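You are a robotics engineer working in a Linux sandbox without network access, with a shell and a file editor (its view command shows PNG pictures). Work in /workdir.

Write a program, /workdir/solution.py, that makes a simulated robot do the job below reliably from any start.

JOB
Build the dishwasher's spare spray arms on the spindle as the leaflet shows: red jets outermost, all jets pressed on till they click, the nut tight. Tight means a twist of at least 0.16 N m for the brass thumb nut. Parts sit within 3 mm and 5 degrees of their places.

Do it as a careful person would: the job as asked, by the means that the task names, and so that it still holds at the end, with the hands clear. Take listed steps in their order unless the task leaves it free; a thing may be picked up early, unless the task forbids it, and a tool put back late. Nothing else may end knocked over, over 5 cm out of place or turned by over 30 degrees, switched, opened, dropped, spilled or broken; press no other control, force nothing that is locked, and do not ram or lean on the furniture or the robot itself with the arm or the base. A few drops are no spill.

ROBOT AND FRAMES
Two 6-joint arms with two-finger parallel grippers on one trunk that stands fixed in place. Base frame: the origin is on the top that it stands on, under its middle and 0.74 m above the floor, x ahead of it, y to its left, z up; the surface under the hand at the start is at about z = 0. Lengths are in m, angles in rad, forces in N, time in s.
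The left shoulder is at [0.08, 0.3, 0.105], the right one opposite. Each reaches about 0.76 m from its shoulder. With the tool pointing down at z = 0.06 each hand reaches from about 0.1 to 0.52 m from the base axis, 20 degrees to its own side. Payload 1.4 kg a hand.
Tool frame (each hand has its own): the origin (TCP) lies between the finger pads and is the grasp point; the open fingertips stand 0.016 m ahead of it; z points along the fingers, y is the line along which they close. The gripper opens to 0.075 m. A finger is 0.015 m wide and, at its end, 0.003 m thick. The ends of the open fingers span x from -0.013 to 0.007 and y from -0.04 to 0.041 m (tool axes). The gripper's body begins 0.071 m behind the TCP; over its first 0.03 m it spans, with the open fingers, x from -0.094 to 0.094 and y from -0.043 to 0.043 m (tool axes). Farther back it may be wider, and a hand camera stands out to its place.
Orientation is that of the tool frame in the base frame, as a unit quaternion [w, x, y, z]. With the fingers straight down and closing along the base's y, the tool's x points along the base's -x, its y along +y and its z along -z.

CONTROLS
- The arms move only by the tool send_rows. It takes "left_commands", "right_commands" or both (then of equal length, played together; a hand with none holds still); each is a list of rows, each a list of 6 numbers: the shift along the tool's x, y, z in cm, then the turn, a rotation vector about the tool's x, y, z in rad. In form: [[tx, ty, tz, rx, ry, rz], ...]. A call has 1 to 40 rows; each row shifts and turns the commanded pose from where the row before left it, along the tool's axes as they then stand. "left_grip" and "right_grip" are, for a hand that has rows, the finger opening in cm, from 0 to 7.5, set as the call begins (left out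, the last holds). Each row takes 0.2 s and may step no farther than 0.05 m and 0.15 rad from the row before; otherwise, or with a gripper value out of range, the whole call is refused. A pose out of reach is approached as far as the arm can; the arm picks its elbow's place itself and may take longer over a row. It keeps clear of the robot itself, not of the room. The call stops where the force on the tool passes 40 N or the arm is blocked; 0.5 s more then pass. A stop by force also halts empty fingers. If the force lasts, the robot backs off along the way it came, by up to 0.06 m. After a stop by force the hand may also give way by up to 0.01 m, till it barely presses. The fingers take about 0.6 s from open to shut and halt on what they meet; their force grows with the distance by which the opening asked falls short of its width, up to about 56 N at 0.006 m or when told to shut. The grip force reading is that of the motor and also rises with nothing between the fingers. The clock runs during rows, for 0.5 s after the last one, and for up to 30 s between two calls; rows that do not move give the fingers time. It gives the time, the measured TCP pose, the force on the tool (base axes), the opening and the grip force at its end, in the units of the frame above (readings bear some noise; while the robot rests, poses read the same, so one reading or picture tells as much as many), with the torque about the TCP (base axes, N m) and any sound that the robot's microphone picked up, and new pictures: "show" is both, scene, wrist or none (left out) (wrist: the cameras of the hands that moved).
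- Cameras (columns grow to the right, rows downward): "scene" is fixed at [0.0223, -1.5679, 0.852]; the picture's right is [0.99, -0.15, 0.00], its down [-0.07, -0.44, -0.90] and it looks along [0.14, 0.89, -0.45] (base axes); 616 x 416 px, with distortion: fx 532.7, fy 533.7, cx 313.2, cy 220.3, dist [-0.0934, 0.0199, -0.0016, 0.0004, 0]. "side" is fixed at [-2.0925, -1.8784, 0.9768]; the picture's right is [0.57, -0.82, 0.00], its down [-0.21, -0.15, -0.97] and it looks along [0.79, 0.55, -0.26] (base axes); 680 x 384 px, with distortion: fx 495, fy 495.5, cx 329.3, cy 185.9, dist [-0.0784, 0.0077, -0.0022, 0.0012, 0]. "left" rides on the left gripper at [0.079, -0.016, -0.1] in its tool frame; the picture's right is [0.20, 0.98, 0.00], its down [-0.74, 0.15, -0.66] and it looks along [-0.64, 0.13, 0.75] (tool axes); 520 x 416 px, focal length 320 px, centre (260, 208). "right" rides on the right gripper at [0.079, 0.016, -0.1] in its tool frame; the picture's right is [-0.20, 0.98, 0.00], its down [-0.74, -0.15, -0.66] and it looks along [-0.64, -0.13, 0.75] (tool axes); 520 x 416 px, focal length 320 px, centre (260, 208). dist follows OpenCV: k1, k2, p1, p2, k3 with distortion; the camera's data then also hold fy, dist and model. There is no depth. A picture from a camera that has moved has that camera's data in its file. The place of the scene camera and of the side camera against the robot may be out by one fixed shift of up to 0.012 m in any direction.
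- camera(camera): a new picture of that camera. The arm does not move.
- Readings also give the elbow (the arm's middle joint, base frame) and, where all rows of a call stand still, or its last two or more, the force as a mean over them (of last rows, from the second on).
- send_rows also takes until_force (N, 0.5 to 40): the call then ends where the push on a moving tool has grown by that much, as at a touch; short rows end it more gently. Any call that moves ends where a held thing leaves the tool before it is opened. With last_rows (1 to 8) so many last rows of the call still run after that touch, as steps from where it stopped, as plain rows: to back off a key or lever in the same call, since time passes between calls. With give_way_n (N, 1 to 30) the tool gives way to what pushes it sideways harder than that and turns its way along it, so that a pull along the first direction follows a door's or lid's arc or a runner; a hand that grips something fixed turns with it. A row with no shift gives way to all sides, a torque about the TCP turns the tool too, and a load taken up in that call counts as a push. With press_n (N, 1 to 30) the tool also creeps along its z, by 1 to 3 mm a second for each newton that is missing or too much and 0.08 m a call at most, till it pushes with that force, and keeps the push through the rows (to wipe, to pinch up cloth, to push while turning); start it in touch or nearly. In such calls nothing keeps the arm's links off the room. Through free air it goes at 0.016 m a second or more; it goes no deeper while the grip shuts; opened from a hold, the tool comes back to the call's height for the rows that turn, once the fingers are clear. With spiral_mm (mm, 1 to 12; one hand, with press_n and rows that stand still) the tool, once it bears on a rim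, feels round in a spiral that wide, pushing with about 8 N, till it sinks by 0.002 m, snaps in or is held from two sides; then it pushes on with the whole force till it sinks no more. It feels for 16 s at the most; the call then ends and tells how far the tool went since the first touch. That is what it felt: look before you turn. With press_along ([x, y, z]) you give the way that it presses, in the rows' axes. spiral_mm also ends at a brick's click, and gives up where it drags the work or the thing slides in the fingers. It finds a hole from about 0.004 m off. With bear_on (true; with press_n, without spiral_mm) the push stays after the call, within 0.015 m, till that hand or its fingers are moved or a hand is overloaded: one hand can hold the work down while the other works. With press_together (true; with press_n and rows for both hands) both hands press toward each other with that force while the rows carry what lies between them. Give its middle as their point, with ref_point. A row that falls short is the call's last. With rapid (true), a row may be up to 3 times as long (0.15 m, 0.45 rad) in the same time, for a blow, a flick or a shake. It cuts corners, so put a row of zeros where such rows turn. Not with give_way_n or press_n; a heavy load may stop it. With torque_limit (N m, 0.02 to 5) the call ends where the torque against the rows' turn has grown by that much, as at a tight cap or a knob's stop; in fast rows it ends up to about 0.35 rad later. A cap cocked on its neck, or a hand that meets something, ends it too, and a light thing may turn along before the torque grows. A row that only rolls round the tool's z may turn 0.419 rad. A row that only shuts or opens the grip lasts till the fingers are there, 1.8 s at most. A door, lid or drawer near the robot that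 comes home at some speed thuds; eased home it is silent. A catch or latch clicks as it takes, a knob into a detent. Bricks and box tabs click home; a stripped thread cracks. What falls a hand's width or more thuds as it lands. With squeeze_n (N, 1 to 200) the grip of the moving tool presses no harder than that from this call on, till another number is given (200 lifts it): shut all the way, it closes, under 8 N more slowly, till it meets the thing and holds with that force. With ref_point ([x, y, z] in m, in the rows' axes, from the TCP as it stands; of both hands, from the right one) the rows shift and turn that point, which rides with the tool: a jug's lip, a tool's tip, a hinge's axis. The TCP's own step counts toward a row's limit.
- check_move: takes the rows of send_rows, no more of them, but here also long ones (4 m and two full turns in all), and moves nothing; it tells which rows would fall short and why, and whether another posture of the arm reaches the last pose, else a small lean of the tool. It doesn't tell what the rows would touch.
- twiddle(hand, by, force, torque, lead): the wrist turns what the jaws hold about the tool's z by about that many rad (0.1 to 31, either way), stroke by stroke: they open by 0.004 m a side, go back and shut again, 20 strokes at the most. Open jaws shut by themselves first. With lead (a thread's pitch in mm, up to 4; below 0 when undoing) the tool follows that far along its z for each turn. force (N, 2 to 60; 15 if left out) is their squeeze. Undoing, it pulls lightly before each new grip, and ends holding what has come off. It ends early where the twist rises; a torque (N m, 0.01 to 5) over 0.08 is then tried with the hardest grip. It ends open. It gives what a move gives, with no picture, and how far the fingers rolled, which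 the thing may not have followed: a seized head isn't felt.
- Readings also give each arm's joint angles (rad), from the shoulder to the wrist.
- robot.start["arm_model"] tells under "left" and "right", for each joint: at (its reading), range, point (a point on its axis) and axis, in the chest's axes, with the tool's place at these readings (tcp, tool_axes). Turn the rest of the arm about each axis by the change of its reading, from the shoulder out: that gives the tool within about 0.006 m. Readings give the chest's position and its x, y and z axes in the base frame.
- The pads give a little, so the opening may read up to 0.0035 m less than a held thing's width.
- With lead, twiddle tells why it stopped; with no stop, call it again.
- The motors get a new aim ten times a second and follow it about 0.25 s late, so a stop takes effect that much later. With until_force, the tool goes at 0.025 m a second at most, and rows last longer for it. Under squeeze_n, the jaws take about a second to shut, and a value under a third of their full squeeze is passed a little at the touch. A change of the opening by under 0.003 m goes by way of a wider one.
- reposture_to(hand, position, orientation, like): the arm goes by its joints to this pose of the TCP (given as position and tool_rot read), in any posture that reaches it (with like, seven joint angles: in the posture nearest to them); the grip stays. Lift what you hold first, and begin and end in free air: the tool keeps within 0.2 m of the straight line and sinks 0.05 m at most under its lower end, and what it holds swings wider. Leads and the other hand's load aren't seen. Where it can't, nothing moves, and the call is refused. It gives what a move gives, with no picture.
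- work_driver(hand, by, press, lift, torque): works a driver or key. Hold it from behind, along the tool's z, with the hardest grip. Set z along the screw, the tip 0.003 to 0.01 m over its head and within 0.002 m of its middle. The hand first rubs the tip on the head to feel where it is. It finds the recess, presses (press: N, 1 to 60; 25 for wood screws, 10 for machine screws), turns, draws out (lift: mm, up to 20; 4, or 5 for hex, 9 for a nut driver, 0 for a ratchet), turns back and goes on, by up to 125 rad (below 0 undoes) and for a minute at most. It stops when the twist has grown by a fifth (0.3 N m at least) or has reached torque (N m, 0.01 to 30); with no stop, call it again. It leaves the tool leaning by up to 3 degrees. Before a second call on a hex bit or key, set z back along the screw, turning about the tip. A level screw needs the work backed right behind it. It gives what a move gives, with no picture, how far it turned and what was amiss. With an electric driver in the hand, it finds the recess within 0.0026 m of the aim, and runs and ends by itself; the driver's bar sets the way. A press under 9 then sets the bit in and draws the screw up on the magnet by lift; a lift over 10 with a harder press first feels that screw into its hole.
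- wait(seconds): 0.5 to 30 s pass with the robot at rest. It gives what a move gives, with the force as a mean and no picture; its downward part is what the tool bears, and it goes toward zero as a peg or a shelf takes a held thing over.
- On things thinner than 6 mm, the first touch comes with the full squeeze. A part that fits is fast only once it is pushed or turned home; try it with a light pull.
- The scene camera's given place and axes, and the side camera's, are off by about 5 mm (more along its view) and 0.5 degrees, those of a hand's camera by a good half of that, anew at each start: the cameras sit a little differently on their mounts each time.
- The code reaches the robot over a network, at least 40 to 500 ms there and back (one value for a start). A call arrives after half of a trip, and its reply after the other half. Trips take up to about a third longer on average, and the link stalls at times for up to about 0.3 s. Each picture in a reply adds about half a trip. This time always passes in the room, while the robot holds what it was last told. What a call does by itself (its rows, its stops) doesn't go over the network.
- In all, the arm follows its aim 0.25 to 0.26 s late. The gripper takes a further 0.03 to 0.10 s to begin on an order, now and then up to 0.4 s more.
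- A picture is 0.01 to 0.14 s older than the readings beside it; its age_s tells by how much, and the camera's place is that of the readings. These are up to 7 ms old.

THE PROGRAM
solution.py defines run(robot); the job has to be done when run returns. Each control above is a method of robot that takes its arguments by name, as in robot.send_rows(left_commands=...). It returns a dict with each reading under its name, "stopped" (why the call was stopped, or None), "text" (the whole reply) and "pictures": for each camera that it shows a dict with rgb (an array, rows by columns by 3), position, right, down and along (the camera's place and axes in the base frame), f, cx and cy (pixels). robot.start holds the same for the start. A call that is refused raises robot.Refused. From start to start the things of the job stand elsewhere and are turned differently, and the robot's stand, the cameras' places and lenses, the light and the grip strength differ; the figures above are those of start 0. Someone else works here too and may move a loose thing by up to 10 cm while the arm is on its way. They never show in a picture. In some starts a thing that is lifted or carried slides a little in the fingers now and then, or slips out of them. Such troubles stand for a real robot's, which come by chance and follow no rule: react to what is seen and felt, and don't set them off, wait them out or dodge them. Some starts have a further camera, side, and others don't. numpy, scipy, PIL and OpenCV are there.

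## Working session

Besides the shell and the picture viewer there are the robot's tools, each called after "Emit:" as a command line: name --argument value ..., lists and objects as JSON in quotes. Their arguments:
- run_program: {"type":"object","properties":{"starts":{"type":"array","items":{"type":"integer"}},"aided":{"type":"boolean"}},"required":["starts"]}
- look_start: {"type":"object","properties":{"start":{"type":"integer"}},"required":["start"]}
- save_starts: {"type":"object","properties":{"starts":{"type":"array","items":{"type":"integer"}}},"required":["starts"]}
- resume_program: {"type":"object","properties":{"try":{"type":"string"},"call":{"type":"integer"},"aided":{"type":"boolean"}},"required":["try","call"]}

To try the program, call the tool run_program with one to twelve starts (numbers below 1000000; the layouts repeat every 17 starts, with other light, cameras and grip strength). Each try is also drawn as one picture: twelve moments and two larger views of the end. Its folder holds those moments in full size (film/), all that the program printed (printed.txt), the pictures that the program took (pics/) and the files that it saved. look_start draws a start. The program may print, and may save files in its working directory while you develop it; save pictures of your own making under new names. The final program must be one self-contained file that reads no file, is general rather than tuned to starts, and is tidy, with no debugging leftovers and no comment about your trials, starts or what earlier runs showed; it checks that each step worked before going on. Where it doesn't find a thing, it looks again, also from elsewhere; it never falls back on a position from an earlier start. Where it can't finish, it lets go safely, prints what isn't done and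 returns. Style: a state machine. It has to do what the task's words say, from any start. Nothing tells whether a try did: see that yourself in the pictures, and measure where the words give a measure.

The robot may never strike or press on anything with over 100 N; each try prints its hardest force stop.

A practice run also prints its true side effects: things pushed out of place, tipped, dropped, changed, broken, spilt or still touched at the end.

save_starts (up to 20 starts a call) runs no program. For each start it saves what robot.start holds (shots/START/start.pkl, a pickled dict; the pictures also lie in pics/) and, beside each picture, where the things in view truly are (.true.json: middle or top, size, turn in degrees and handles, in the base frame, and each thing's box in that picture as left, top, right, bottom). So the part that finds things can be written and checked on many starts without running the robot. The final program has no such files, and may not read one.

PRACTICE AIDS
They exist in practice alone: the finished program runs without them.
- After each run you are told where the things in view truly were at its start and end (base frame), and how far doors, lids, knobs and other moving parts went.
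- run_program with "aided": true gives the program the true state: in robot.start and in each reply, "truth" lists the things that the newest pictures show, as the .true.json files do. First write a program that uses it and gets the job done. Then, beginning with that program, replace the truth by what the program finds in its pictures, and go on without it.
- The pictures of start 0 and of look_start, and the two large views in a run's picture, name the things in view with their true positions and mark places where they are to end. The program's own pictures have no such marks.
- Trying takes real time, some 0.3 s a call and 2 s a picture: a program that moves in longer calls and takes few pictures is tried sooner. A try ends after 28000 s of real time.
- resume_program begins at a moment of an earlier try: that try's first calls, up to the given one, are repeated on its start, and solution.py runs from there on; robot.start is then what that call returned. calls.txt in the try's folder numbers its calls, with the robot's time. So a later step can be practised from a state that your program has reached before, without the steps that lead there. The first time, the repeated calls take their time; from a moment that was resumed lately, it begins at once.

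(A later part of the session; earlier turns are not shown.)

Emit:
run_program --starts '[148,149,150,151,152,153,154,155,156,157,158,159]' --aided false

```text
start 148: the program ran to its end; ended at 1769 s after 600 calls; force stops 0; side effects: none; picture: runs/044_start148/film.png
truly, at the start (base frame, m): slide ring middle [0.377, 0.481, 0.008], turned 108.0 degrees; wide wash arm middle [0.165, 0.165, 0.013], turned -83.0 degrees; thin rinse arm middle [0.438, -0.054, 0.013], turned 88.0 degrees; brass thumb nut middle [0.337, 0.215, 0.011], turned 66.0 degrees; wash jet middle [0.387, 0.263, 0.011], turned -7.0 degrees; wash jet middle [0.322, 0.162, 0.011], turned 134.0 degrees; wash jet middle [0.368, 0.06, 0.011], turned -118.0 degrees; wash jet middle [0.424, 0.368, 0.011], turned -4.0 degrees; drive jet middle [0.485, 0.4, 0.011], turned 146.0 degrees; drive jet middle [0.484, 0.32, 0.011], turned 166.0 degrees; rinse jet middle [0.29, -0.011, 0.011], turned 67.0 degrees; rinse jet middle [0.346, -0.029, 0.011], turned 136.0 degrees; rinse jet middle [0.459, 0.174, 0.011], turned -114.0 degrees; rubber bumper middle [0.369, -0.475, 0.016], turned -90.0 degrees; spray face middle [0.269, -0.47, 0.008], turned -90.0 degrees; spray arm set leaflet middle [0.636, 0.14, 0.133], turned -90.0 degrees
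truly, at the end (base frame, m): wide wash arm middle [0.389, 0.14, 0.051], turned -89.0 degrees; spacer bush middle [0.389, 0.14, 0.072], turned -44.0 degrees; thin rinse arm middle [0.389, 0.14, 0.09], turned 180.0 degrees; brass thumb nut middle [0.389, 0.14, 0.107], turned 97.0 degrees; wash jet middle [0.39, 0.085, 0.064], turned -116.0 degrees; wash jet middle [0.39, 0.047, 0.064], turned 59.0 degrees; wash jet middle [0.388, 0.233, 0.064], turned -96.0 degrees; wash jet middle [0.389, 0.195, 0.064], turned -115.0 degrees; drive jet middle [0.388, 0.271, 0.064], turned 25.0 degrees; drive jet middle [0.39, 0.009, 0.064], turned 76.0 degrees; rinse jet middle [0.327, 0.14, 0.101], turned 104.0 degrees; rinse jet middle [0.451, 0.14, 0.101], turned -169.0 degrees; rinse jet middle [0.501, 0.14, 0.101], turned -31.0 degrees; rinse jet middle [0.277, 0.14, 0.101], turned -136.0 degrees; face gasket middle [0.179, -0.475, 0.014], turned -90.0 degrees; spray face middle [0.269, -0.47, 0.008], turned -90.0 degrees
stopped: stopped in row 7 (left hand): the held thing left the tool; the commanded pose is now the measured one
the thin rinse arm has slipped from the fingers
done

start 149: the program ran to its end; ended at 1873 s after 719 calls; force stops 0; side effects: none; picture: runs/044_start149/film.png
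truly, at the start (base frame, m): slide ring middle [0.367, 0.334, 0.008], turned 62.0 degrees; wide wash arm middle [0.13, 0.115, 0.015], turned 3.0 degrees; spacer bush middle [0.187, -0.23, 0.011], turned -31.0 degrees; thin rinse arm middle [0.152, -0.087, 0.013], turned 2.0 degrees; brass thumb nut middle [0.255, -0.023, 0.011], turned -176.0 degrees; wash jet middle [0.41, 0.087, 0.011], turned -128.0 degrees; wash jet middle [0.49, 0.226, 0.008], turned 156.0 degrees; wash jet middle [0.497, 0.27, 0.008], turned 132.0 degrees; wash jet middle [0.408, 0.268, 0.011], turned -126.0 degrees; drive jet middle [0.313, 0.053, 0.011], turned 101.0 degrees; drive jet middle [0.343, 0.188, 0.011], turned 56.0 degrees; rinse jet middle [0.478, -0.274, 0.009], turned 28.0 degrees; rinse jet middle [0.101, -0.137, 0.008], turned 109.0 degrees; rack tag middle [0.424, 0.403, 0.02], turned -90.0 degrees; push pin middle [0.359, 0.435, 0.024], turned -90.0 degrees; rack tag middle [0.424, 0.445, 0.02], turned -90.0 degrees
truly, at the end (base frame, m): wide wash arm middle [0.339, -0.01, 0.051], turned 90.0 degrees; spacer bush middle [0.339, -0.01, 0.072], turned -1.0 degrees; thin rinse arm middle [0.339, -0.01, 0.09], turned 0.0 degrees; brass thumb nut middle [0.339, -0.01, 0.107], turned 26.0 degrees; wash jet middle [0.339, -0.065, 0.064], turned 152.0 degrees; wash jet middle [0.338, 0.083, 0.064], turned -32.0 degrees; wash jet middle [0.338, 0.045, 0.064], turned -13.0 degrees; wash jet middle [0.339, -0.103, 0.064], turned 165.0 degrees; drive jet middle [0.339, -0.141, 0.064], turned 95.0 degrees; drive jet middle [0.338, 0.121, 0.064], turned -94.0 degrees; rinse jet middle [0.451, -0.01, 0.101], turned 60.0 degrees; rinse jet middle [0.401, -0.01, 0.101], turned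 113.0 degrees; rinse jet middle [0.277, -0.009, 0.101], turned 79.0 degrees; push pin middle [0.209, 0.435, 0.024], turned -90.0 degrees; push pin middle [0.259, 0.435, 0.024], turned -90.0 degrees; push pin middle [0.309, 0.435, 0.024], turned -90.0 degrees
the yellow rinse jet didn't click
the yellow rinse jet didn't click
the yellow rinse jet didn't click
done

start 150: the program ran to its end; ended at 1708 s after 568 calls; force stops 0; side effects: none; picture: runs/044_start150/film.png
truly, at the start (base frame, m): slide ring middle [0.418, -0.002, 0.008], turned 135.0 degrees; wide wash arm middle [0.236, 0.106, 0.016], turned 2.0 degrees; spacer bush middle [0.151, -0.15, 0.008], turned 16.0 degrees; thin rinse arm middle [0.367, -0.121, 0.013], turned -176.0 degrees; brass thumb nut middle [0.334, -0.218, 0.011], turned -57.0 degrees; wash jet middle [0.356, 0.012, 0.011], turned 21.0 degrees; wash jet middle [0.23, -0.182, 0.011], turned -24.0 degrees; wash jet middle [0.197, 0.208, 0.008], turned 173.0 degrees; wash jet middle [0.423, 0.227, 0.011], turned 139.0 degrees; drive jet middle [0.272, 0.194, 0.011], turned 169.0 degrees; drive jet middle [0.314, 0.028, 0.011], turned -82.0 degrees; rinse jet middle [0.547, -0.295, 0.008], turned 107.0 degrees; rinse jet middle [0.264, -0.252, 0.011], turned -45.0 degrees; rinse jet middle [0.504, -0.205, 0.011], turned 104.0 degrees; rinse jet middle [0.504, -0.43, 0.008], turned 103.0 degrees; push pin middle [0.409, 0.385, 0.024], turned -90.0 degrees
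truly, at the end (base frame, m): slide ring middle [0.389, -0.06, 0.034], turned 120.0 degrees; wide wash arm middle [0.389, -0.06, 0.051], turned 90.0 degrees; spacer bush middle [0.389, -0.06, 0.072], turned 32.0 degrees; thin rinse arm middle [0.389, -0.06, 0.09], turned -180.0 degrees; brass thumb nut middle [0.389, -0.06, 0.107], turned -4.0 degrees; wash jet middle [0.389, -0.005, 0.064], turned -67.0 degrees; wash jet middle [0.389, -0.153, 0.064], turned 67.0 degrees; wash jet middle [0.389, -0.115, 0.064], turned 173.0 degrees; wash jet middle [0.389, 0.033, 0.064], turned 57.0 degrees; drive jet middle [0.389, 0.071, 0.064], turned 89.0 degrees; drive jet middle [0.389, -0.191, 0.064], turned -57.0 degrees; rinse jet middle [0.501, -0.059, 0.101], turned 76.0 degrees; rinse jet middle [0.277, -0.06, 0.101], turned -41.0 degrees; rinse jet middle [0.451, -0.06, 0.101], turned 68.0 degrees; rinse jet middle [0.327, -0.06, 0.101], turned 117.0 degrees; push pin middle [0.259, 0.385, 0.024], turned -90.0 degrees
done

start 151: the program ran to its end; ended at 1697 s after 589 calls; force stops 0; side effects: none; picture: runs/044_start151/film.png
truly, at the start (base frame, m): slide ring middle [0.378, 0.195, 0.008], turned 144.0 degrees; wide wash arm middle [0.177, 0.202, 0.016], turned -77.0 degrees; spacer bush middle [0.209, 0.01, 0.011], turned 6.0 degrees; thin rinse arm middle [0.127, -0.134, 0.012], turned -21.0 degrees; brass thumb nut middle [0.388, -0.244, 0.011], turned -33.0 degrees; wash jet middle [0.374, 0.386, 0.011], turned -14.0 degrees; wash jet middle [0.489, 0.337, 0.008], turned -23.0 degrees; drive jet middle [0.377, 0.25, 0.011], turned -115.0 degrees; drive jet middle [0.356, 0.432, 0.011], turned 11.0 degrees; rinse jet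 middle [0.409, 0.121, 0.011], turned -134.0 degrees; rack tag middle [0.424, 0.503, 0.02], turned -90.0 degrees; rubber bumper middle [0.319, -0.525, 0.016], turned -90.0 degrees; rack tag middle [0.424, 0.545, 0.02], turned -90.0 degrees; spray arm set leaflet middle [0.586, 0.09, 0.133], turned -90.0 degrees; spray face middle [0.219, -0.52, 0.008], turned -90.0 degrees; top rail middle [0.319, 0.593, 0.009], turned 0.0 degrees
truly, at the end (base frame, m): slide ring middle [0.339, 0.09, 0.034], turned 159.0 degrees; wide wash arm middle [0.339, 0.09, 0.051], turned -90.0 degrees; spacer bush middle [0.339, 0.09, 0.072], turned 28.0 degrees; thin rinse arm middle [0.339, 0.09, 0.09], turned 0.0 degrees; brass thumb nut middle [0.339, 0.09, 0.107], turned 61.0 degrees; wash jet middle [0.339, 0.035, 0.064], turned -59.0 degrees; wash jet middle [0.338, 0.145, 0.064], turned 118.0 degrees; wash jet middle [0.339, -0.003, 0.064], turned 44.0 degrees; wash jet middle [0.338, 0.183, 0.064], turned 158.0 degrees; drive jet middle [0.338, 0.221, 0.064], turned 146.0 degrees; drive jet middle [0.34, -0.041, 0.064], turned -87.0 degrees; rinse jet middle [0.277, 0.09, 0.101], turned 118.0 degrees; rinse jet middle [0.401, 0.091, 0.101], turned 50.0 degrees; rinse jet middle [0.451, 0.091, 0.101], turned -52.0 degrees; rinse jet middle [0.227, 0.09, 0.101], turned 25.0 degrees; spray face middle [0.219, -0.52, 0.008], turned -90.0 degrees
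done

start 152: the program ran to its end; ended at 1670 s after 606 calls; force stops 0; side effects: none; picture: runs/044_start152/film.png
truly, at the start (base frame, m): slide ring middle [0.455, 0.02, 0.008], turned -131.0 degrees; wide wash arm middle [0.161, 0.242, 0.013], turned 97.0 degrees; spacer bush middle [0.337, -0.216, 0.011], turned -140.0 degrees; thin rinse arm middle [0.183, -0.151, 0.01], turned -87.0 degrees; brass thumb nut middle [0.284, -0.035, 0.011], turned 156.0 degrees; wash jet middle [0.419, 0.23, 0.011], turned -150.0 degrees; wash jet middle [0.442, 0.079, 0.011], turned 38.0 degrees; wash jet middle [0.278, 0.103, 0.011], turned 6.0 degrees; wash jet middle [0.237, 0.276, 0.011], turned 150.0 degrees; drive jet middle [0.281, 0.191, 0.011], turned -130.0 degrees; drive jet middle [0.434, -0.042, 0.011], turned 73.0 degrees; rinse jet middle [0.328, -0.032, 0.011], turned 2.0 degrees; rinse jet middle [0.478, -0.166, 0.011], turned 170.0 degrees; rinse jet middle [0.307, -0.11, 0.011], turned 103.0 degrees; rinse jet middle [0.387, -0.051, 0.011], turned 19.0 degrees; rack tag middle [0.474, 0.453, 0.02], turned -90.0 degrees
truly, at the end (base frame, m): wide wash arm middle [0.389, 0.04, 0.051], turned 90.0 degrees; spacer bush middle [0.389, 0.04, 0.072], turned -133.0 degrees; thin rinse arm middle [0.389, 0.04, 0.09], turned 0.0 degrees; brass thumb nut middle [0.389, 0.04, 0.107], turned -128.0 degrees; wash jet middle [0.389, 0.095, 0.064], turned 74.0 degrees; wash jet middle [0.388, 0.133, 0.064], turned -91.0 degrees; wash jet middle [0.39, -0.053, 0.064], turned 28.0 degrees; wash jet middle [0.39, -0.015, 0.064], turned 20.0 degrees; drive jet middle [0.388, 0.171, 0.064], turned -144.0 degrees; drive jet middle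 [0.39, -0.091, 0.064], turned -166.0 degrees; rinse jet middle [0.501, 0.04, 0.101], turned -10.0 degrees; rinse jet middle [0.277, 0.04, 0.101], turned -172.0 degrees; rinse jet middle [0.451, 0.04, 0.101], turned 160.0 degrees; rinse jet middle [0.327, 0.04, 0.101], turned 131.0 degrees; face gasket middle [0.179, -0.575, 0.014], turned -90.0 degrees; spray face middle [0.269, -0.57, 0.008], turned -90.0 degrees
done

start 153: the program ran to its end; ended at 1547 s after 598 calls; force stops 0; side effects: none; picture: runs/044_start153/film.png
truly, at the start (base frame, m): slide ring middle [0.399, 0.206, 0.008], turned -128.0 degrees; wide wash arm middle [0.215, 0.001, 0.016], turned 159.0 degrees; spacer bush middle [0.489, -0.436, 0.008], turned 86.0 degrees; thin rinse arm middle [0.17, -0.227, 0.013], turned -94.0 degrees; brass thumb nut middle [0.356, -0.238, 0.011], turned 13.0 degrees; wash jet middle [0.301, 0.184, 0.011], turned 164.0 degrees; wash jet middle [0.439, 0.008, 0.011], turned -169.0 degrees; wash jet middle [0.406, 0.092, 0.011], turned -116.0 degrees; wash jet middle [0.426, -0.176, 0.011], turned 172.0 degrees; drive jet middle [0.472, 0.143, 0.011], turned 143.0 degrees; drive jet middle [0.421, -0.125, 0.011], turned -151.0 degrees; rinse jet middle [0.299, -0.452, 0.011], turned 18.0 degrees; rinse jet middle [0.431, -0.079, 0.011], turned 98.0 degrees; rinse jet middle [0.331, -0.417, 0.011], turned 180.0 degrees; rinse jet middle [0.282, -0.39, 0.011], turned -10.0 degrees; rack tag middle [0.424, 0.303, 0.02], turned -90.0 degrees
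truly, at the end (base frame, m): wide wash arm middle [0.339, -0.11, 0.051], turned 90.0 degrees; spacer bush middle [0.339, -0.11, 0.072], turned 130.0 degrees; thin rinse arm middle [0.339, -0.11, 0.09], turned 180.0 degrees; brass thumb nut middle [0.339, -0.11, 0.107], turned 65.0 degrees; wash jet middle [0.339, -0.165, 0.064], turned -179.0 degrees; wash jet middle [0.339, -0.203, 0.064], turned -22.0 degrees; drive jet middle [0.339, -0.241, 0.064], turned -112.0 degrees; rinse jet middle [0.277, -0.11, 0.101], turned 72.0 degrees; rinse jet middle [0.401, -0.11, 0.101], turned 175.0 degrees; rinse jet middle [0.227, -0.109, 0.101], turned 159.0 degrees; rinse jet middle [0.451, -0.111, 0.101], turned 38.0 degrees; top rail middle [0.319, 0.445, 0.009], turned 0.0 degrees; top rail middle [0.319, 0.393, 0.009], turned 0.0 degrees; shot glass rack middle [0.319, 0.62, 0.033], turned -90.0 degrees; rack tag middle [0.424, 0.345, 0.02], turned -90.0 degrees; spray face middle [0.219, -0.72, 0.008], turned -90.0 degrees
done

start 154: the program ran to its end; ended at 1647 s after 598 calls; force stops 0; side effects: none; picture: runs/044_start154/film.png
truly, at the start (base frame, m): slide ring middle [0.35, -0.193, 0.008], turned 31.0 degrees; wide wash arm middle [0.197, -0.044, 0.016], turned 119.0 degrees; spacer bush middle [0.502, -0.186, 0.011], turned -18.0 degrees; thin rinse arm middle [0.181, -0.409, 0.012], turned -102.0 degrees; brass thumb nut middle [0.361, -0.512, 0.011], turned -32.0 degrees; wash jet middle [0.32, -0.247, 0.011], turned 25.0 degrees; wash jet middle [0.403, -0.12, 0.011], turned 174.0 degrees; drive jet middle [0.388, -0.031, 0.011], turned 39.0 degrees; rinse jet middle [0.279, -0.361, 0.011], turned 45.0 degrees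; rinse jet middle [0.405, -0.388, 0.011], turned -57.0 degrees; rinse jet middle [0.489, -0.278, 0.011], turned 124.0 degrees; rinse jet middle [0.259, -0.593, 0.011], turned -22.0 degrees; top rail middle [0.369, 0.295, 0.009], turned 0.0 degrees; top rail middle [0.369, 0.243, 0.009], turned 0.0 degrees; push pin middle [0.409, 0.185, 0.024], turned -90.0 degrees; push pin middle [0.359, 0.185, 0.024], turned -90.0 degrees
truly, at the end (base frame, m): slide ring middle [0.389, -0.26, 0.034], turned -52.0 degrees; wide wash arm middle [0.389, -0.26, 0.051], turned 89.0 degrees; spacer bush middle [0.389, -0.26, 0.072], turned 42.0 degrees; thin rinse arm middle [0.389, -0.26, 0.09], turned 0.0 degrees; brass thumb nut middle [0.389, -0.26, 0.107], turned 51.0 degrees; wash jet middle [0.388, -0.353, 0.064], turned 109.0 degrees; wash jet middle [0.388, -0.315, 0.064], turned 31.0 degrees; wash jet middle [0.39, -0.205, 0.064], turned -43.0 degrees; drive jet middle [0.387, -0.391, 0.064], turned -110.0 degrees; rinse jet middle [0.501, -0.26, 0.101], turned 73.0 degrees; rinse jet middle [0.451, -0.26, 0.101], turned -75.0 degrees; rinse jet middle [0.277, -0.26, 0.101], turned 65.0 degrees; rinse jet middle [0.327, -0.26, 0.101], turned 30.0 degrees; shot glass rack middle [0.369, 0.47, 0.033], turned -90.0 degrees; top rail middle [0.369, 0.295, 0.009], turned 0.0 degrees; long divider middle [0.369, 0.645, 0.03], turned 0.0 degrees
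done

start 155: the program ran to its end; ended at 1990 s after 677 calls; force stops 0; side effects: none; picture: runs/044_start155/film.png
truly, at the start (base frame, m): slide ring middle [0.374, 0.252, 0.008], turned -118.0 degrees; wide wash arm middle [0.445, 0.428, 0.016], turned 173.0 degrees; spacer bush middle [0.433, -0.227, 0.011], turned -17.0 degrees; thin rinse arm middle [0.201, -0.09, 0.012], turned 96.0 degrees; brass thumb nut middle [0.327, -0.233, 0.011], turned 11.0 degrees; wash jet middle [0.401, 0.196, 0.011], turned -42.0 degrees; wash jet middle [0.361, 0.14, 0.011], turned 42.0 degrees; wash jet middle [0.308, 0.05, 0.011], turned 54.0 degrees; wash jet middle [0.446, 0.109, 0.011], turned 113.0 degrees; drive jet middle [0.346, 0.196, 0.011], turned -116.0 degrees; drive jet middle [0.44, 0.152, 0.011], turned 49.0 degrees; rinse jet middle [0.477, 0.04, 0.011], turned -73.0 degrees; rinse jet middle [0.463, -0.269, 0.008], turned 4.0 degrees; rinse jet middle [0.512, 0.105, 0.011], turned 124.0 degrees; rack tag middle [0.474, 0.503, 0.02], turned -90.0 degrees; rubber bumper middle [0.369, -0.525, 0.016], turned -90.0 degrees
truly, at the end (base frame, m): slide ring middle [0.389, 0.09, 0.034], turned -117.0 degrees; wide wash arm middle [0.389, 0.09, 0.051], turned 90.0 degrees; spacer bush middle [0.389, 0.09, 0.072], turned 58.0 degrees; thin rinse arm middle [0.389, 0.09, 0.09], turned -180.0 degrees; brass thumb nut middle [0.389, 0.09, 0.107], turned 94.0 degrees; wash jet middle [0.388, -0.003, 0.064], turned -28.0 degrees; wash jet middle [0.388, 0.035, 0.064], turned 91.0 degrees; wash jet middle [0.389, 0.145, 0.064], turned 61.0 degrees; drive jet middle [0.388, -0.041, 0.064], turned 167.0 degrees; drive jet middle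 [0.389, 0.221, 0.064], turned -59.0 degrees; rinse jet middle [0.327, 0.089, 0.101], turned -150.0 degrees; rinse jet middle [0.277, 0.089, 0.101], turned 26.0 degrees; rinse jet middle [0.451, 0.09, 0.101], turned 138.0 degrees; rinse jet middle [0.501, 0.09, 0.101], turned 108.0 degrees; face gasket middle [0.179, -0.525, 0.014], turned -90.0 degrees; spray face middle [0.269, -0.52, 0.008], turned -90.0 degrees
stopped: stopped in row 12 (left hand): the held thing left the tool; the commanded pose is now the measured one
the wide wash arm has slipped from the fingers
done

start 156: the program ran to its end; ended at 1590 s after 614 calls; force stops 0; side effects: none; picture: runs/044_start156/film.png
truly, at the start (base frame, m): slide ring middle [0.439, 0.276, 0.008], turned -148.0 degrees; wide wash arm middle [0.248, 0.124, 0.016], turned 97.0 degrees; spacer bush middle [0.368, -0.24, 0.011], turned -87.0 degrees; thin rinse arm middle [0.408, -0.423, 0.01], turned 3.0 degrees; brass thumb nut middle [0.3, -0.169, 0.011], turned 55.0 degrees; wash jet middle [0.369, 0.266, 0.011], turned 86.0 degrees; wash jet middle [0.113, -0.061, 0.008], turned -30.0 degrees; wash jet middle [0.348, -0.181, 0.011], turned -9.0 degrees; wash jet middle [0.071, 0.053, 0.008], turned -123.0 degrees; drive jet middle [0.332, 0.187, 0.011], turned 169.0 degrees; drive jet middle [0.468, 0.207, 0.011], turned 15.0 degrees; rinse jet middle [0.201, -0.194, 0.011], turned -148.0 degrees; rinse jet middle [0.114, -0.207, 0.008], turned 6.0 degrees; rinse jet middle [0.159, 0.067, 0.009], turned -58.0 degrees; rinse jet middle [0.46, -0.039, 0.011], turned 92.0 degrees; rack tag middle [0.424, 0.353, 0.02], turned -90.0 degrees
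truly, at the end (base frame, m): wide wash arm middle [0.339, -0.06, 0.051], turned 90.0 degrees; thin rinse arm middle [0.339, -0.06, 0.09], turned -1.0 degrees; brass thumb nut middle [0.339, -0.06, 0.107], turned 130.0 degrees; wash jet middle [0.339, 0.033, 0.064], turned -4.0 degrees; wash jet middle [0.34, -0.115, 0.064], turned -7.0 degrees; wash jet middle [0.339, -0.005, 0.064], turned 86.0 degrees; wash jet middle [0.34, -0.153, 0.064], turned -33.0 degrees; drive jet middle [0.34, -0.191, 0.064], turned 180.0 degrees; drive jet middle [0.339, 0.071, 0.064], turned -84.0 degrees; rinse jet middle [0.227, -0.058, 0.101], turned -148.0 degrees; rinse jet middle [0.451, -0.062, 0.101], turned 79.0 degrees; rinse jet middle [0.401, -0.061, 0.101], turned -125.0 degrees; rinse jet middle [0.277, -0.059, 0.101], turned 83.0 degrees; push pin middle [0.209, 0.385, 0.024], turned -90.0 degrees; push pin middle [0.259, 0.385, 0.024], turned -90.0 degrees; push pin middle [0.309, 0.385, 0.024], turned -90.0 degrees
the spacer bush isn't where it was
stopped: stopped in row 20 (right hand): the held thing left the tool; the commanded pose is now the measured one
done

start 157: the program ran to its end; ended at 1848 s after 686 calls; force stops 0; side effects: none; picture: runs/044_start157/film.png
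truly, at the start (base frame, m): slide ring middle [0.331, 0.377, 0.008], turned -8.0 degrees; wide wash arm middle [0.257, 0.211, 0.016], turned -89.0 degrees; spacer bush middle [0.281, -0.046, 0.011], turned -75.0 degrees; thin rinse arm middle [0.209, -0.202, 0.013], turned -179.0 degrees; brass thumb nut middle [0.424, -0.134, 0.011], turned -92.0 degrees; wash jet middle [0.346, -0.011, 0.011], turned -49.0 degrees; wash jet middle [0.304, 0.03, 0.011], turned 176.0 degrees; wash jet middle [0.415, 0.367, 0.011], turned 32.0 degrees; drive jet middle [0.417, 0.229, 0.011], turned -61.0 degrees; drive jet middle [0.448, -0.061, 0.011], turned 9.0 degrees; rinse jet middle [0.336, -0.26, 0.011], turned 174.0 degrees; rack tag middle [0.474, 0.453, 0.02], turned -90.0 degrees; push pin middle [0.409, 0.485, 0.024], turned -90.0 degrees; rack tag middle [0.474, 0.495, 0.02], turned -90.0 degrees; top rail middle [0.369, 0.543, 0.009], turned 0.0 degrees; rubber bumper middle [0.369, -0.575, 0.016], turned -90.0 degrees
truly, at the end (base frame, m): wide wash arm middle [0.389, 0.04, 0.051], turned -90.0 degrees; spacer bush middle [0.389, 0.04, 0.072], turned -120.0 degrees; thin rinse arm middle [0.389, 0.04, 0.09], turned 1.0 degrees; brass thumb nut middle [0.389, 0.04, 0.107], turned -129.0 degrees; wash jet middle [0.388, -0.053, 0.064], turned 145.0 degrees; wash jet middle [0.39, 0.133, 0.064], turned 18.0 degrees; wash jet middle [0.389, -0.015, 0.064], turned -163.0 degrees; wash jet middle [0.39, 0.095, 0.064], turned -59.0 degrees; drive jet middle [0.39, 0.171, 0.064], turned 156.0 degrees; drive jet middle [0.388, -0.091, 0.064], turned 101.0 degrees; rinse jet middle [0.277, 0.038, 0.101], turned 179.0 degrees; rinse jet middle [0.327, 0.039, 0.101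], turned 135.0 degrees; push pin middle [0.259, 0.485, 0.024], turned -90.0 degrees; face gasket middle [0.179, -0.575, 0.014], turned -90.0 degrees; spray face middle [0.269, -0.57, 0.008], turned -90.0 degrees; top rail middle [0.369, 0.543, 0.009], turned 0.0 degrees
the slide ring isn't where it was
the thin rinse arm doesn't slide down
the thin rinse arm has shifted in the fingers
the thin rinse arm isn't where it was
done

start 158: the program ran to its end; ended at 1670 s after 608 calls; force stops 0; side effects: none; picture: runs/044_start158/film.png
truly, at the start (base frame, m): slide ring middle [0.215, 0.15, 0.008], turned 71.0 degrees; wide wash arm middle [0.335, 0.284, 0.016], turned -176.0 degrees; spacer bush middle [0.489, -0.037, 0.011], turned 107.0 degrees; thin rinse arm middle [0.23, -0.111, 0.013], turned -101.0 degrees; brass thumb nut middle [0.302, -0.294, 0.011], turned 164.0 degrees; wash jet middle [0.342, 0.085, 0.011], turned -20.0 degrees; wash jet middle [0.462, -0.195, 0.011], turned 81.0 degrees; wash jet middle [0.347, 0.136, 0.011], turned 1.0 degrees; wash jet middle [0.38, -0.005, 0.011], turned -73.0 degrees; drive jet middle [0.433, 0.088, 0.011], turned -47.0 degrees; drive jet middle [0.299, 0.064, 0.011], turned 124.0 degrees; rinse jet middle [0.34, -0.034, 0.011], turned -139.0 degrees; rinse jet middle [0.349, -0.108, 0.011], turned 117.0 degrees; rinse jet middle [0.315, -0.178, 0.011], turned -33.0 degrees; rinse jet middle [0.317, -0.426, 0.008], turned 29.0 degrees; push pin middle [0.409, 0.385, 0.024], turned -90.0 degrees
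truly, at the end (base frame, m): slide ring middle [0.389, -0.06, 0.034], turned 35.0 degrees; wide wash arm middle [0.389, -0.06, 0.051], turned 90.0 degrees; spacer bush middle [0.389, -0.06, 0.072], turned 61.0 degrees; thin rinse arm middle [0.389, -0.06, 0.09], turned -180.0 degrees; brass thumb nut middle [0.389, -0.06, 0.107], turned -106.0 degrees; wash jet middle [0.389, -0.005, 0.064], turned -106.0 degrees; wash jet middle [0.39, -0.153, 0.064], turned 169.0 degrees; wash jet middle [0.389, 0.033, 0.064], turned -32.0 degrees; wash jet middle [0.39, -0.115, 0.064], turned 17.0 degrees; drive jet middle [0.388, 0.071, 0.064], turned -133.0 degrees; drive jet middle [0.39, -0.191, 0.064], turned 128.0 degrees; rinse jet middle [0.327, -0.06, 0.101], turned 131.0 degrees; rinse jet middle [0.451, -0.06, 0.101], turned 72.0 degrees; rinse jet middle [0.501, -0.06, 0.101], turned -45.0 degrees; rinse jet middle [0.277, -0.06, 0.101], turned 58.0 degrees; push pin middle [0.259, 0.385, 0.024], turned -90.0 degrees
done

start 159: the program ran to its end; ended at 1536 s after 546 calls; force stops 0; side effects: none; picture: runs/044_start159/film.png
truly, at the start (base frame, m): slide ring middle [0.326, 0.078, 0.008], turned -149.0 degrees; wide wash arm middle [0.256, -0.036, 0.016], turned 87.0 degrees; spacer bush middle [0.506, -0.249, 0.011], turned -103.0 degrees; thin rinse arm middle [0.17, -0.495, 0.012], turned -111.0 degrees; brass thumb nut middle [0.55, -0.564, 0.008], turned 133.0 degrees; wash jet middle [0.097, -0.112, 0.008], turned -25.0 degrees; wash jet middle [0.157, -0.196, 0.008], turned -81.0 degrees; wash jet middle [0.291, -0.296, 0.011], turned 83.0 degrees; wash jet middle [0.54, 0.052, 0.008], turned 154.0 degrees; drive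 jet middle [0.429, -0.005, 0.011], turned -167.0 degrees; drive jet middle [0.455, -0.219, 0.011], turned 115.0 degrees; rinse jet middle [0.287, -0.382, 0.011], turned -40.0 degrees; rinse jet middle [0.428, -0.593, 0.011], turned 28.0 degrees; rinse jet middle [0.406, -0.505, 0.011], turned 45.0 degrees; rinse jet middle [0.202, -0.334, 0.008], turned -85.0 degrees; top rail middle [0.369, 0.295, 0.009], turned 0.0 degrees
truly, at the end (base frame, m): slide ring middle [0.389, -0.26, 0.034], turned 121.0 degrees; wide wash arm middle [0.389, -0.26, 0.051], turned 90.0 degrees; spacer bush middle [0.389, -0.26, 0.072], turned -43.0 degrees; thin rinse arm middle [0.389, -0.26, 0.09], turned 1.0 degrees; brass thumb nut middle [0.389, -0.26, 0.107], turned -162.0 degrees; wash jet middle [0.389, -0.205, 0.064], turned 19.0 degrees; wash jet middle [0.389, -0.315, 0.064], turned -165.0 degrees; wash jet middle [0.389, -0.353, 0.064], turned 75.0 degrees; wash jet middle [0.389, -0.167, 0.064], turned 103.0 degrees; drive jet middle [0.389, -0.129, 0.064], turned -113.0 degrees; drive jet middle [0.389, -0.391, 0.064], turned 15.0 degrees; rinse jet middle [0.501, -0.259, 0.101], turned -4.0 degrees; rinse jet middle [0.451, -0.259, 0.101], turned 68.0 degrees; rinse jet middle [0.327, -0.26, 0.101], turned 75.0 degrees; rinse jet middle [0.277, -0.261, 0.101], turned -24.0 degrees; shot glass rack middle [0.369, 0.47, 0.033], turned -90.0 degrees
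the wide wash arm isn't where it was
done
```

```bash
cd /workdir; for s in 149 153 154 157; do ls runs/044_start$s; ls runs/044_start$s/film | tail -4; ls runs/044_start$s/pics | tail -6; done
```

```text
calls.txt
film
film.png
pics
printed.txt
solution.py
08_1058s.png
09_1304s.png
10_1524s.png
11_1873s.png
712_right.json
712_right.png
718_right.json
718_right.png
780_right.json
780_right.png
calls.txt
film
film.png
pics
printed.txt
solution.py
08_960s.png
09_1124s.png
10_1385s.png
11_1547s.png
587_right.json
587_right.png
653_right.json
653_right.png
656_right.json
656_right.png
calls.txt
film
film.png
pics
printed.txt
solution.py
08_984s.png
09_1156s.png
10_1429s.png
11_1647s.png
586_right.json
586_right.png
653_right.json
653_right.png
656_right.json
656_right.png
calls.txt
film
film.png
pics
printed.txt
solution.py
08_1074s.png
09_1329s.png
10_1560s.png
11_1848s.png
681_right.json
681_right.png
743_right.json
743_right.png
748_left.json
748_left.png
```

View /workdir/runs/044_start153/film.png

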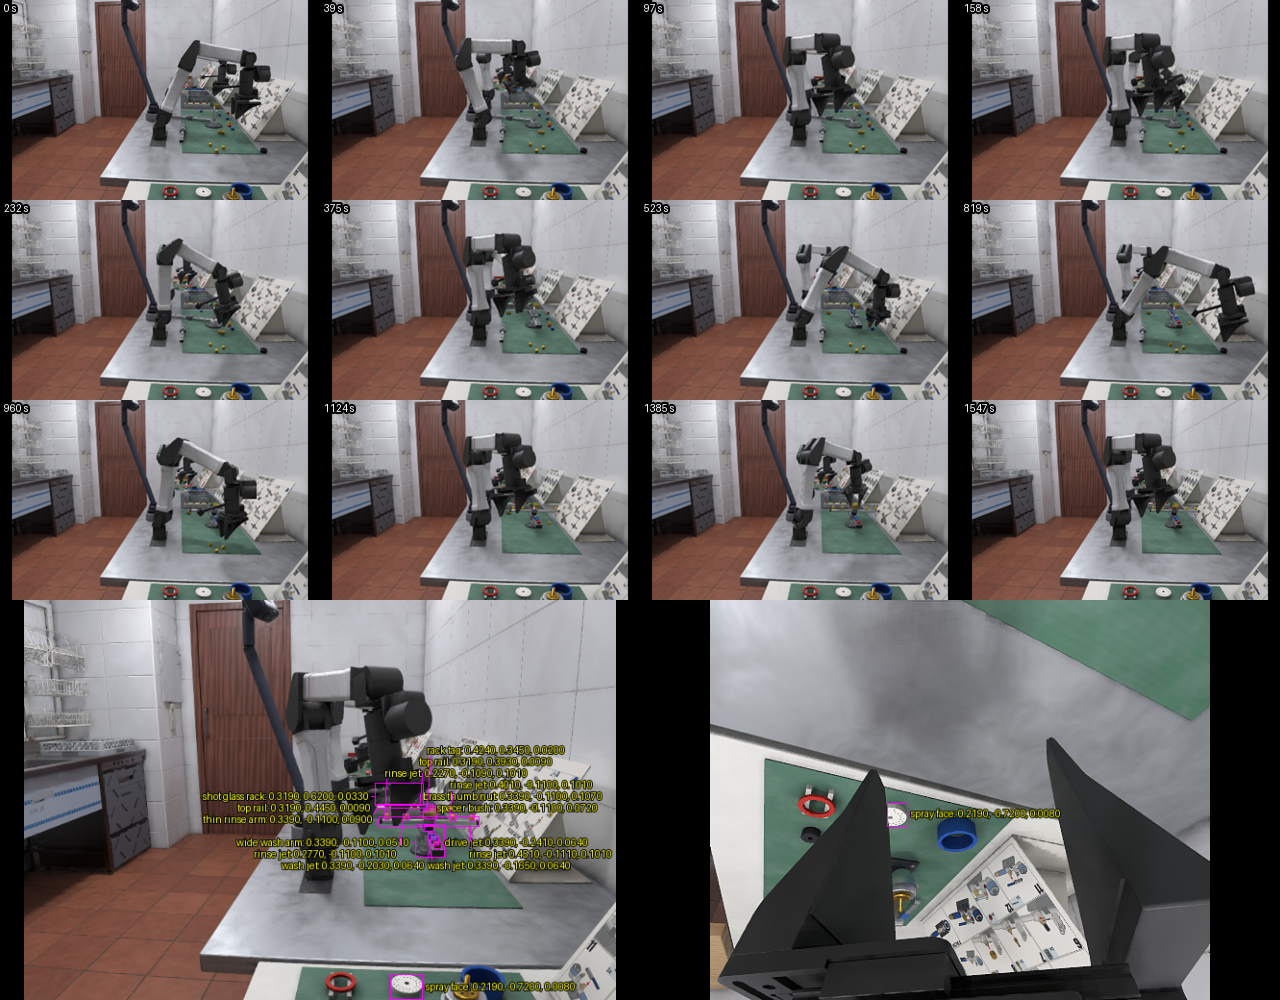

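```bash
cd /workdir; cat > dev/last.py <<'E'
import sys,glob
from PIL import Image
rows=[]
for r in sys.argv[1:]:
    fs=sorted(glob.glob(r+'/pics/*.png'),key=lambda f:int(f.split('/')[-1].split('_')[0]))[-3:]
    rows.append([Image.open(f).convert('RGB').resize((468,374)) for f in fs])
m=Image.new('RGB',(468*3,374*len(rows)))
for j,r in enumerate(rows):
    for i,p in enumerate(r): m.paste(p,(468*i,374*j))
m.save('/tmp/m.png')
E
python3 dev/last.py runs/044_start149 runs/044_start153 runs/044_start154 runs/044_start157
```

```text
(no output)
```

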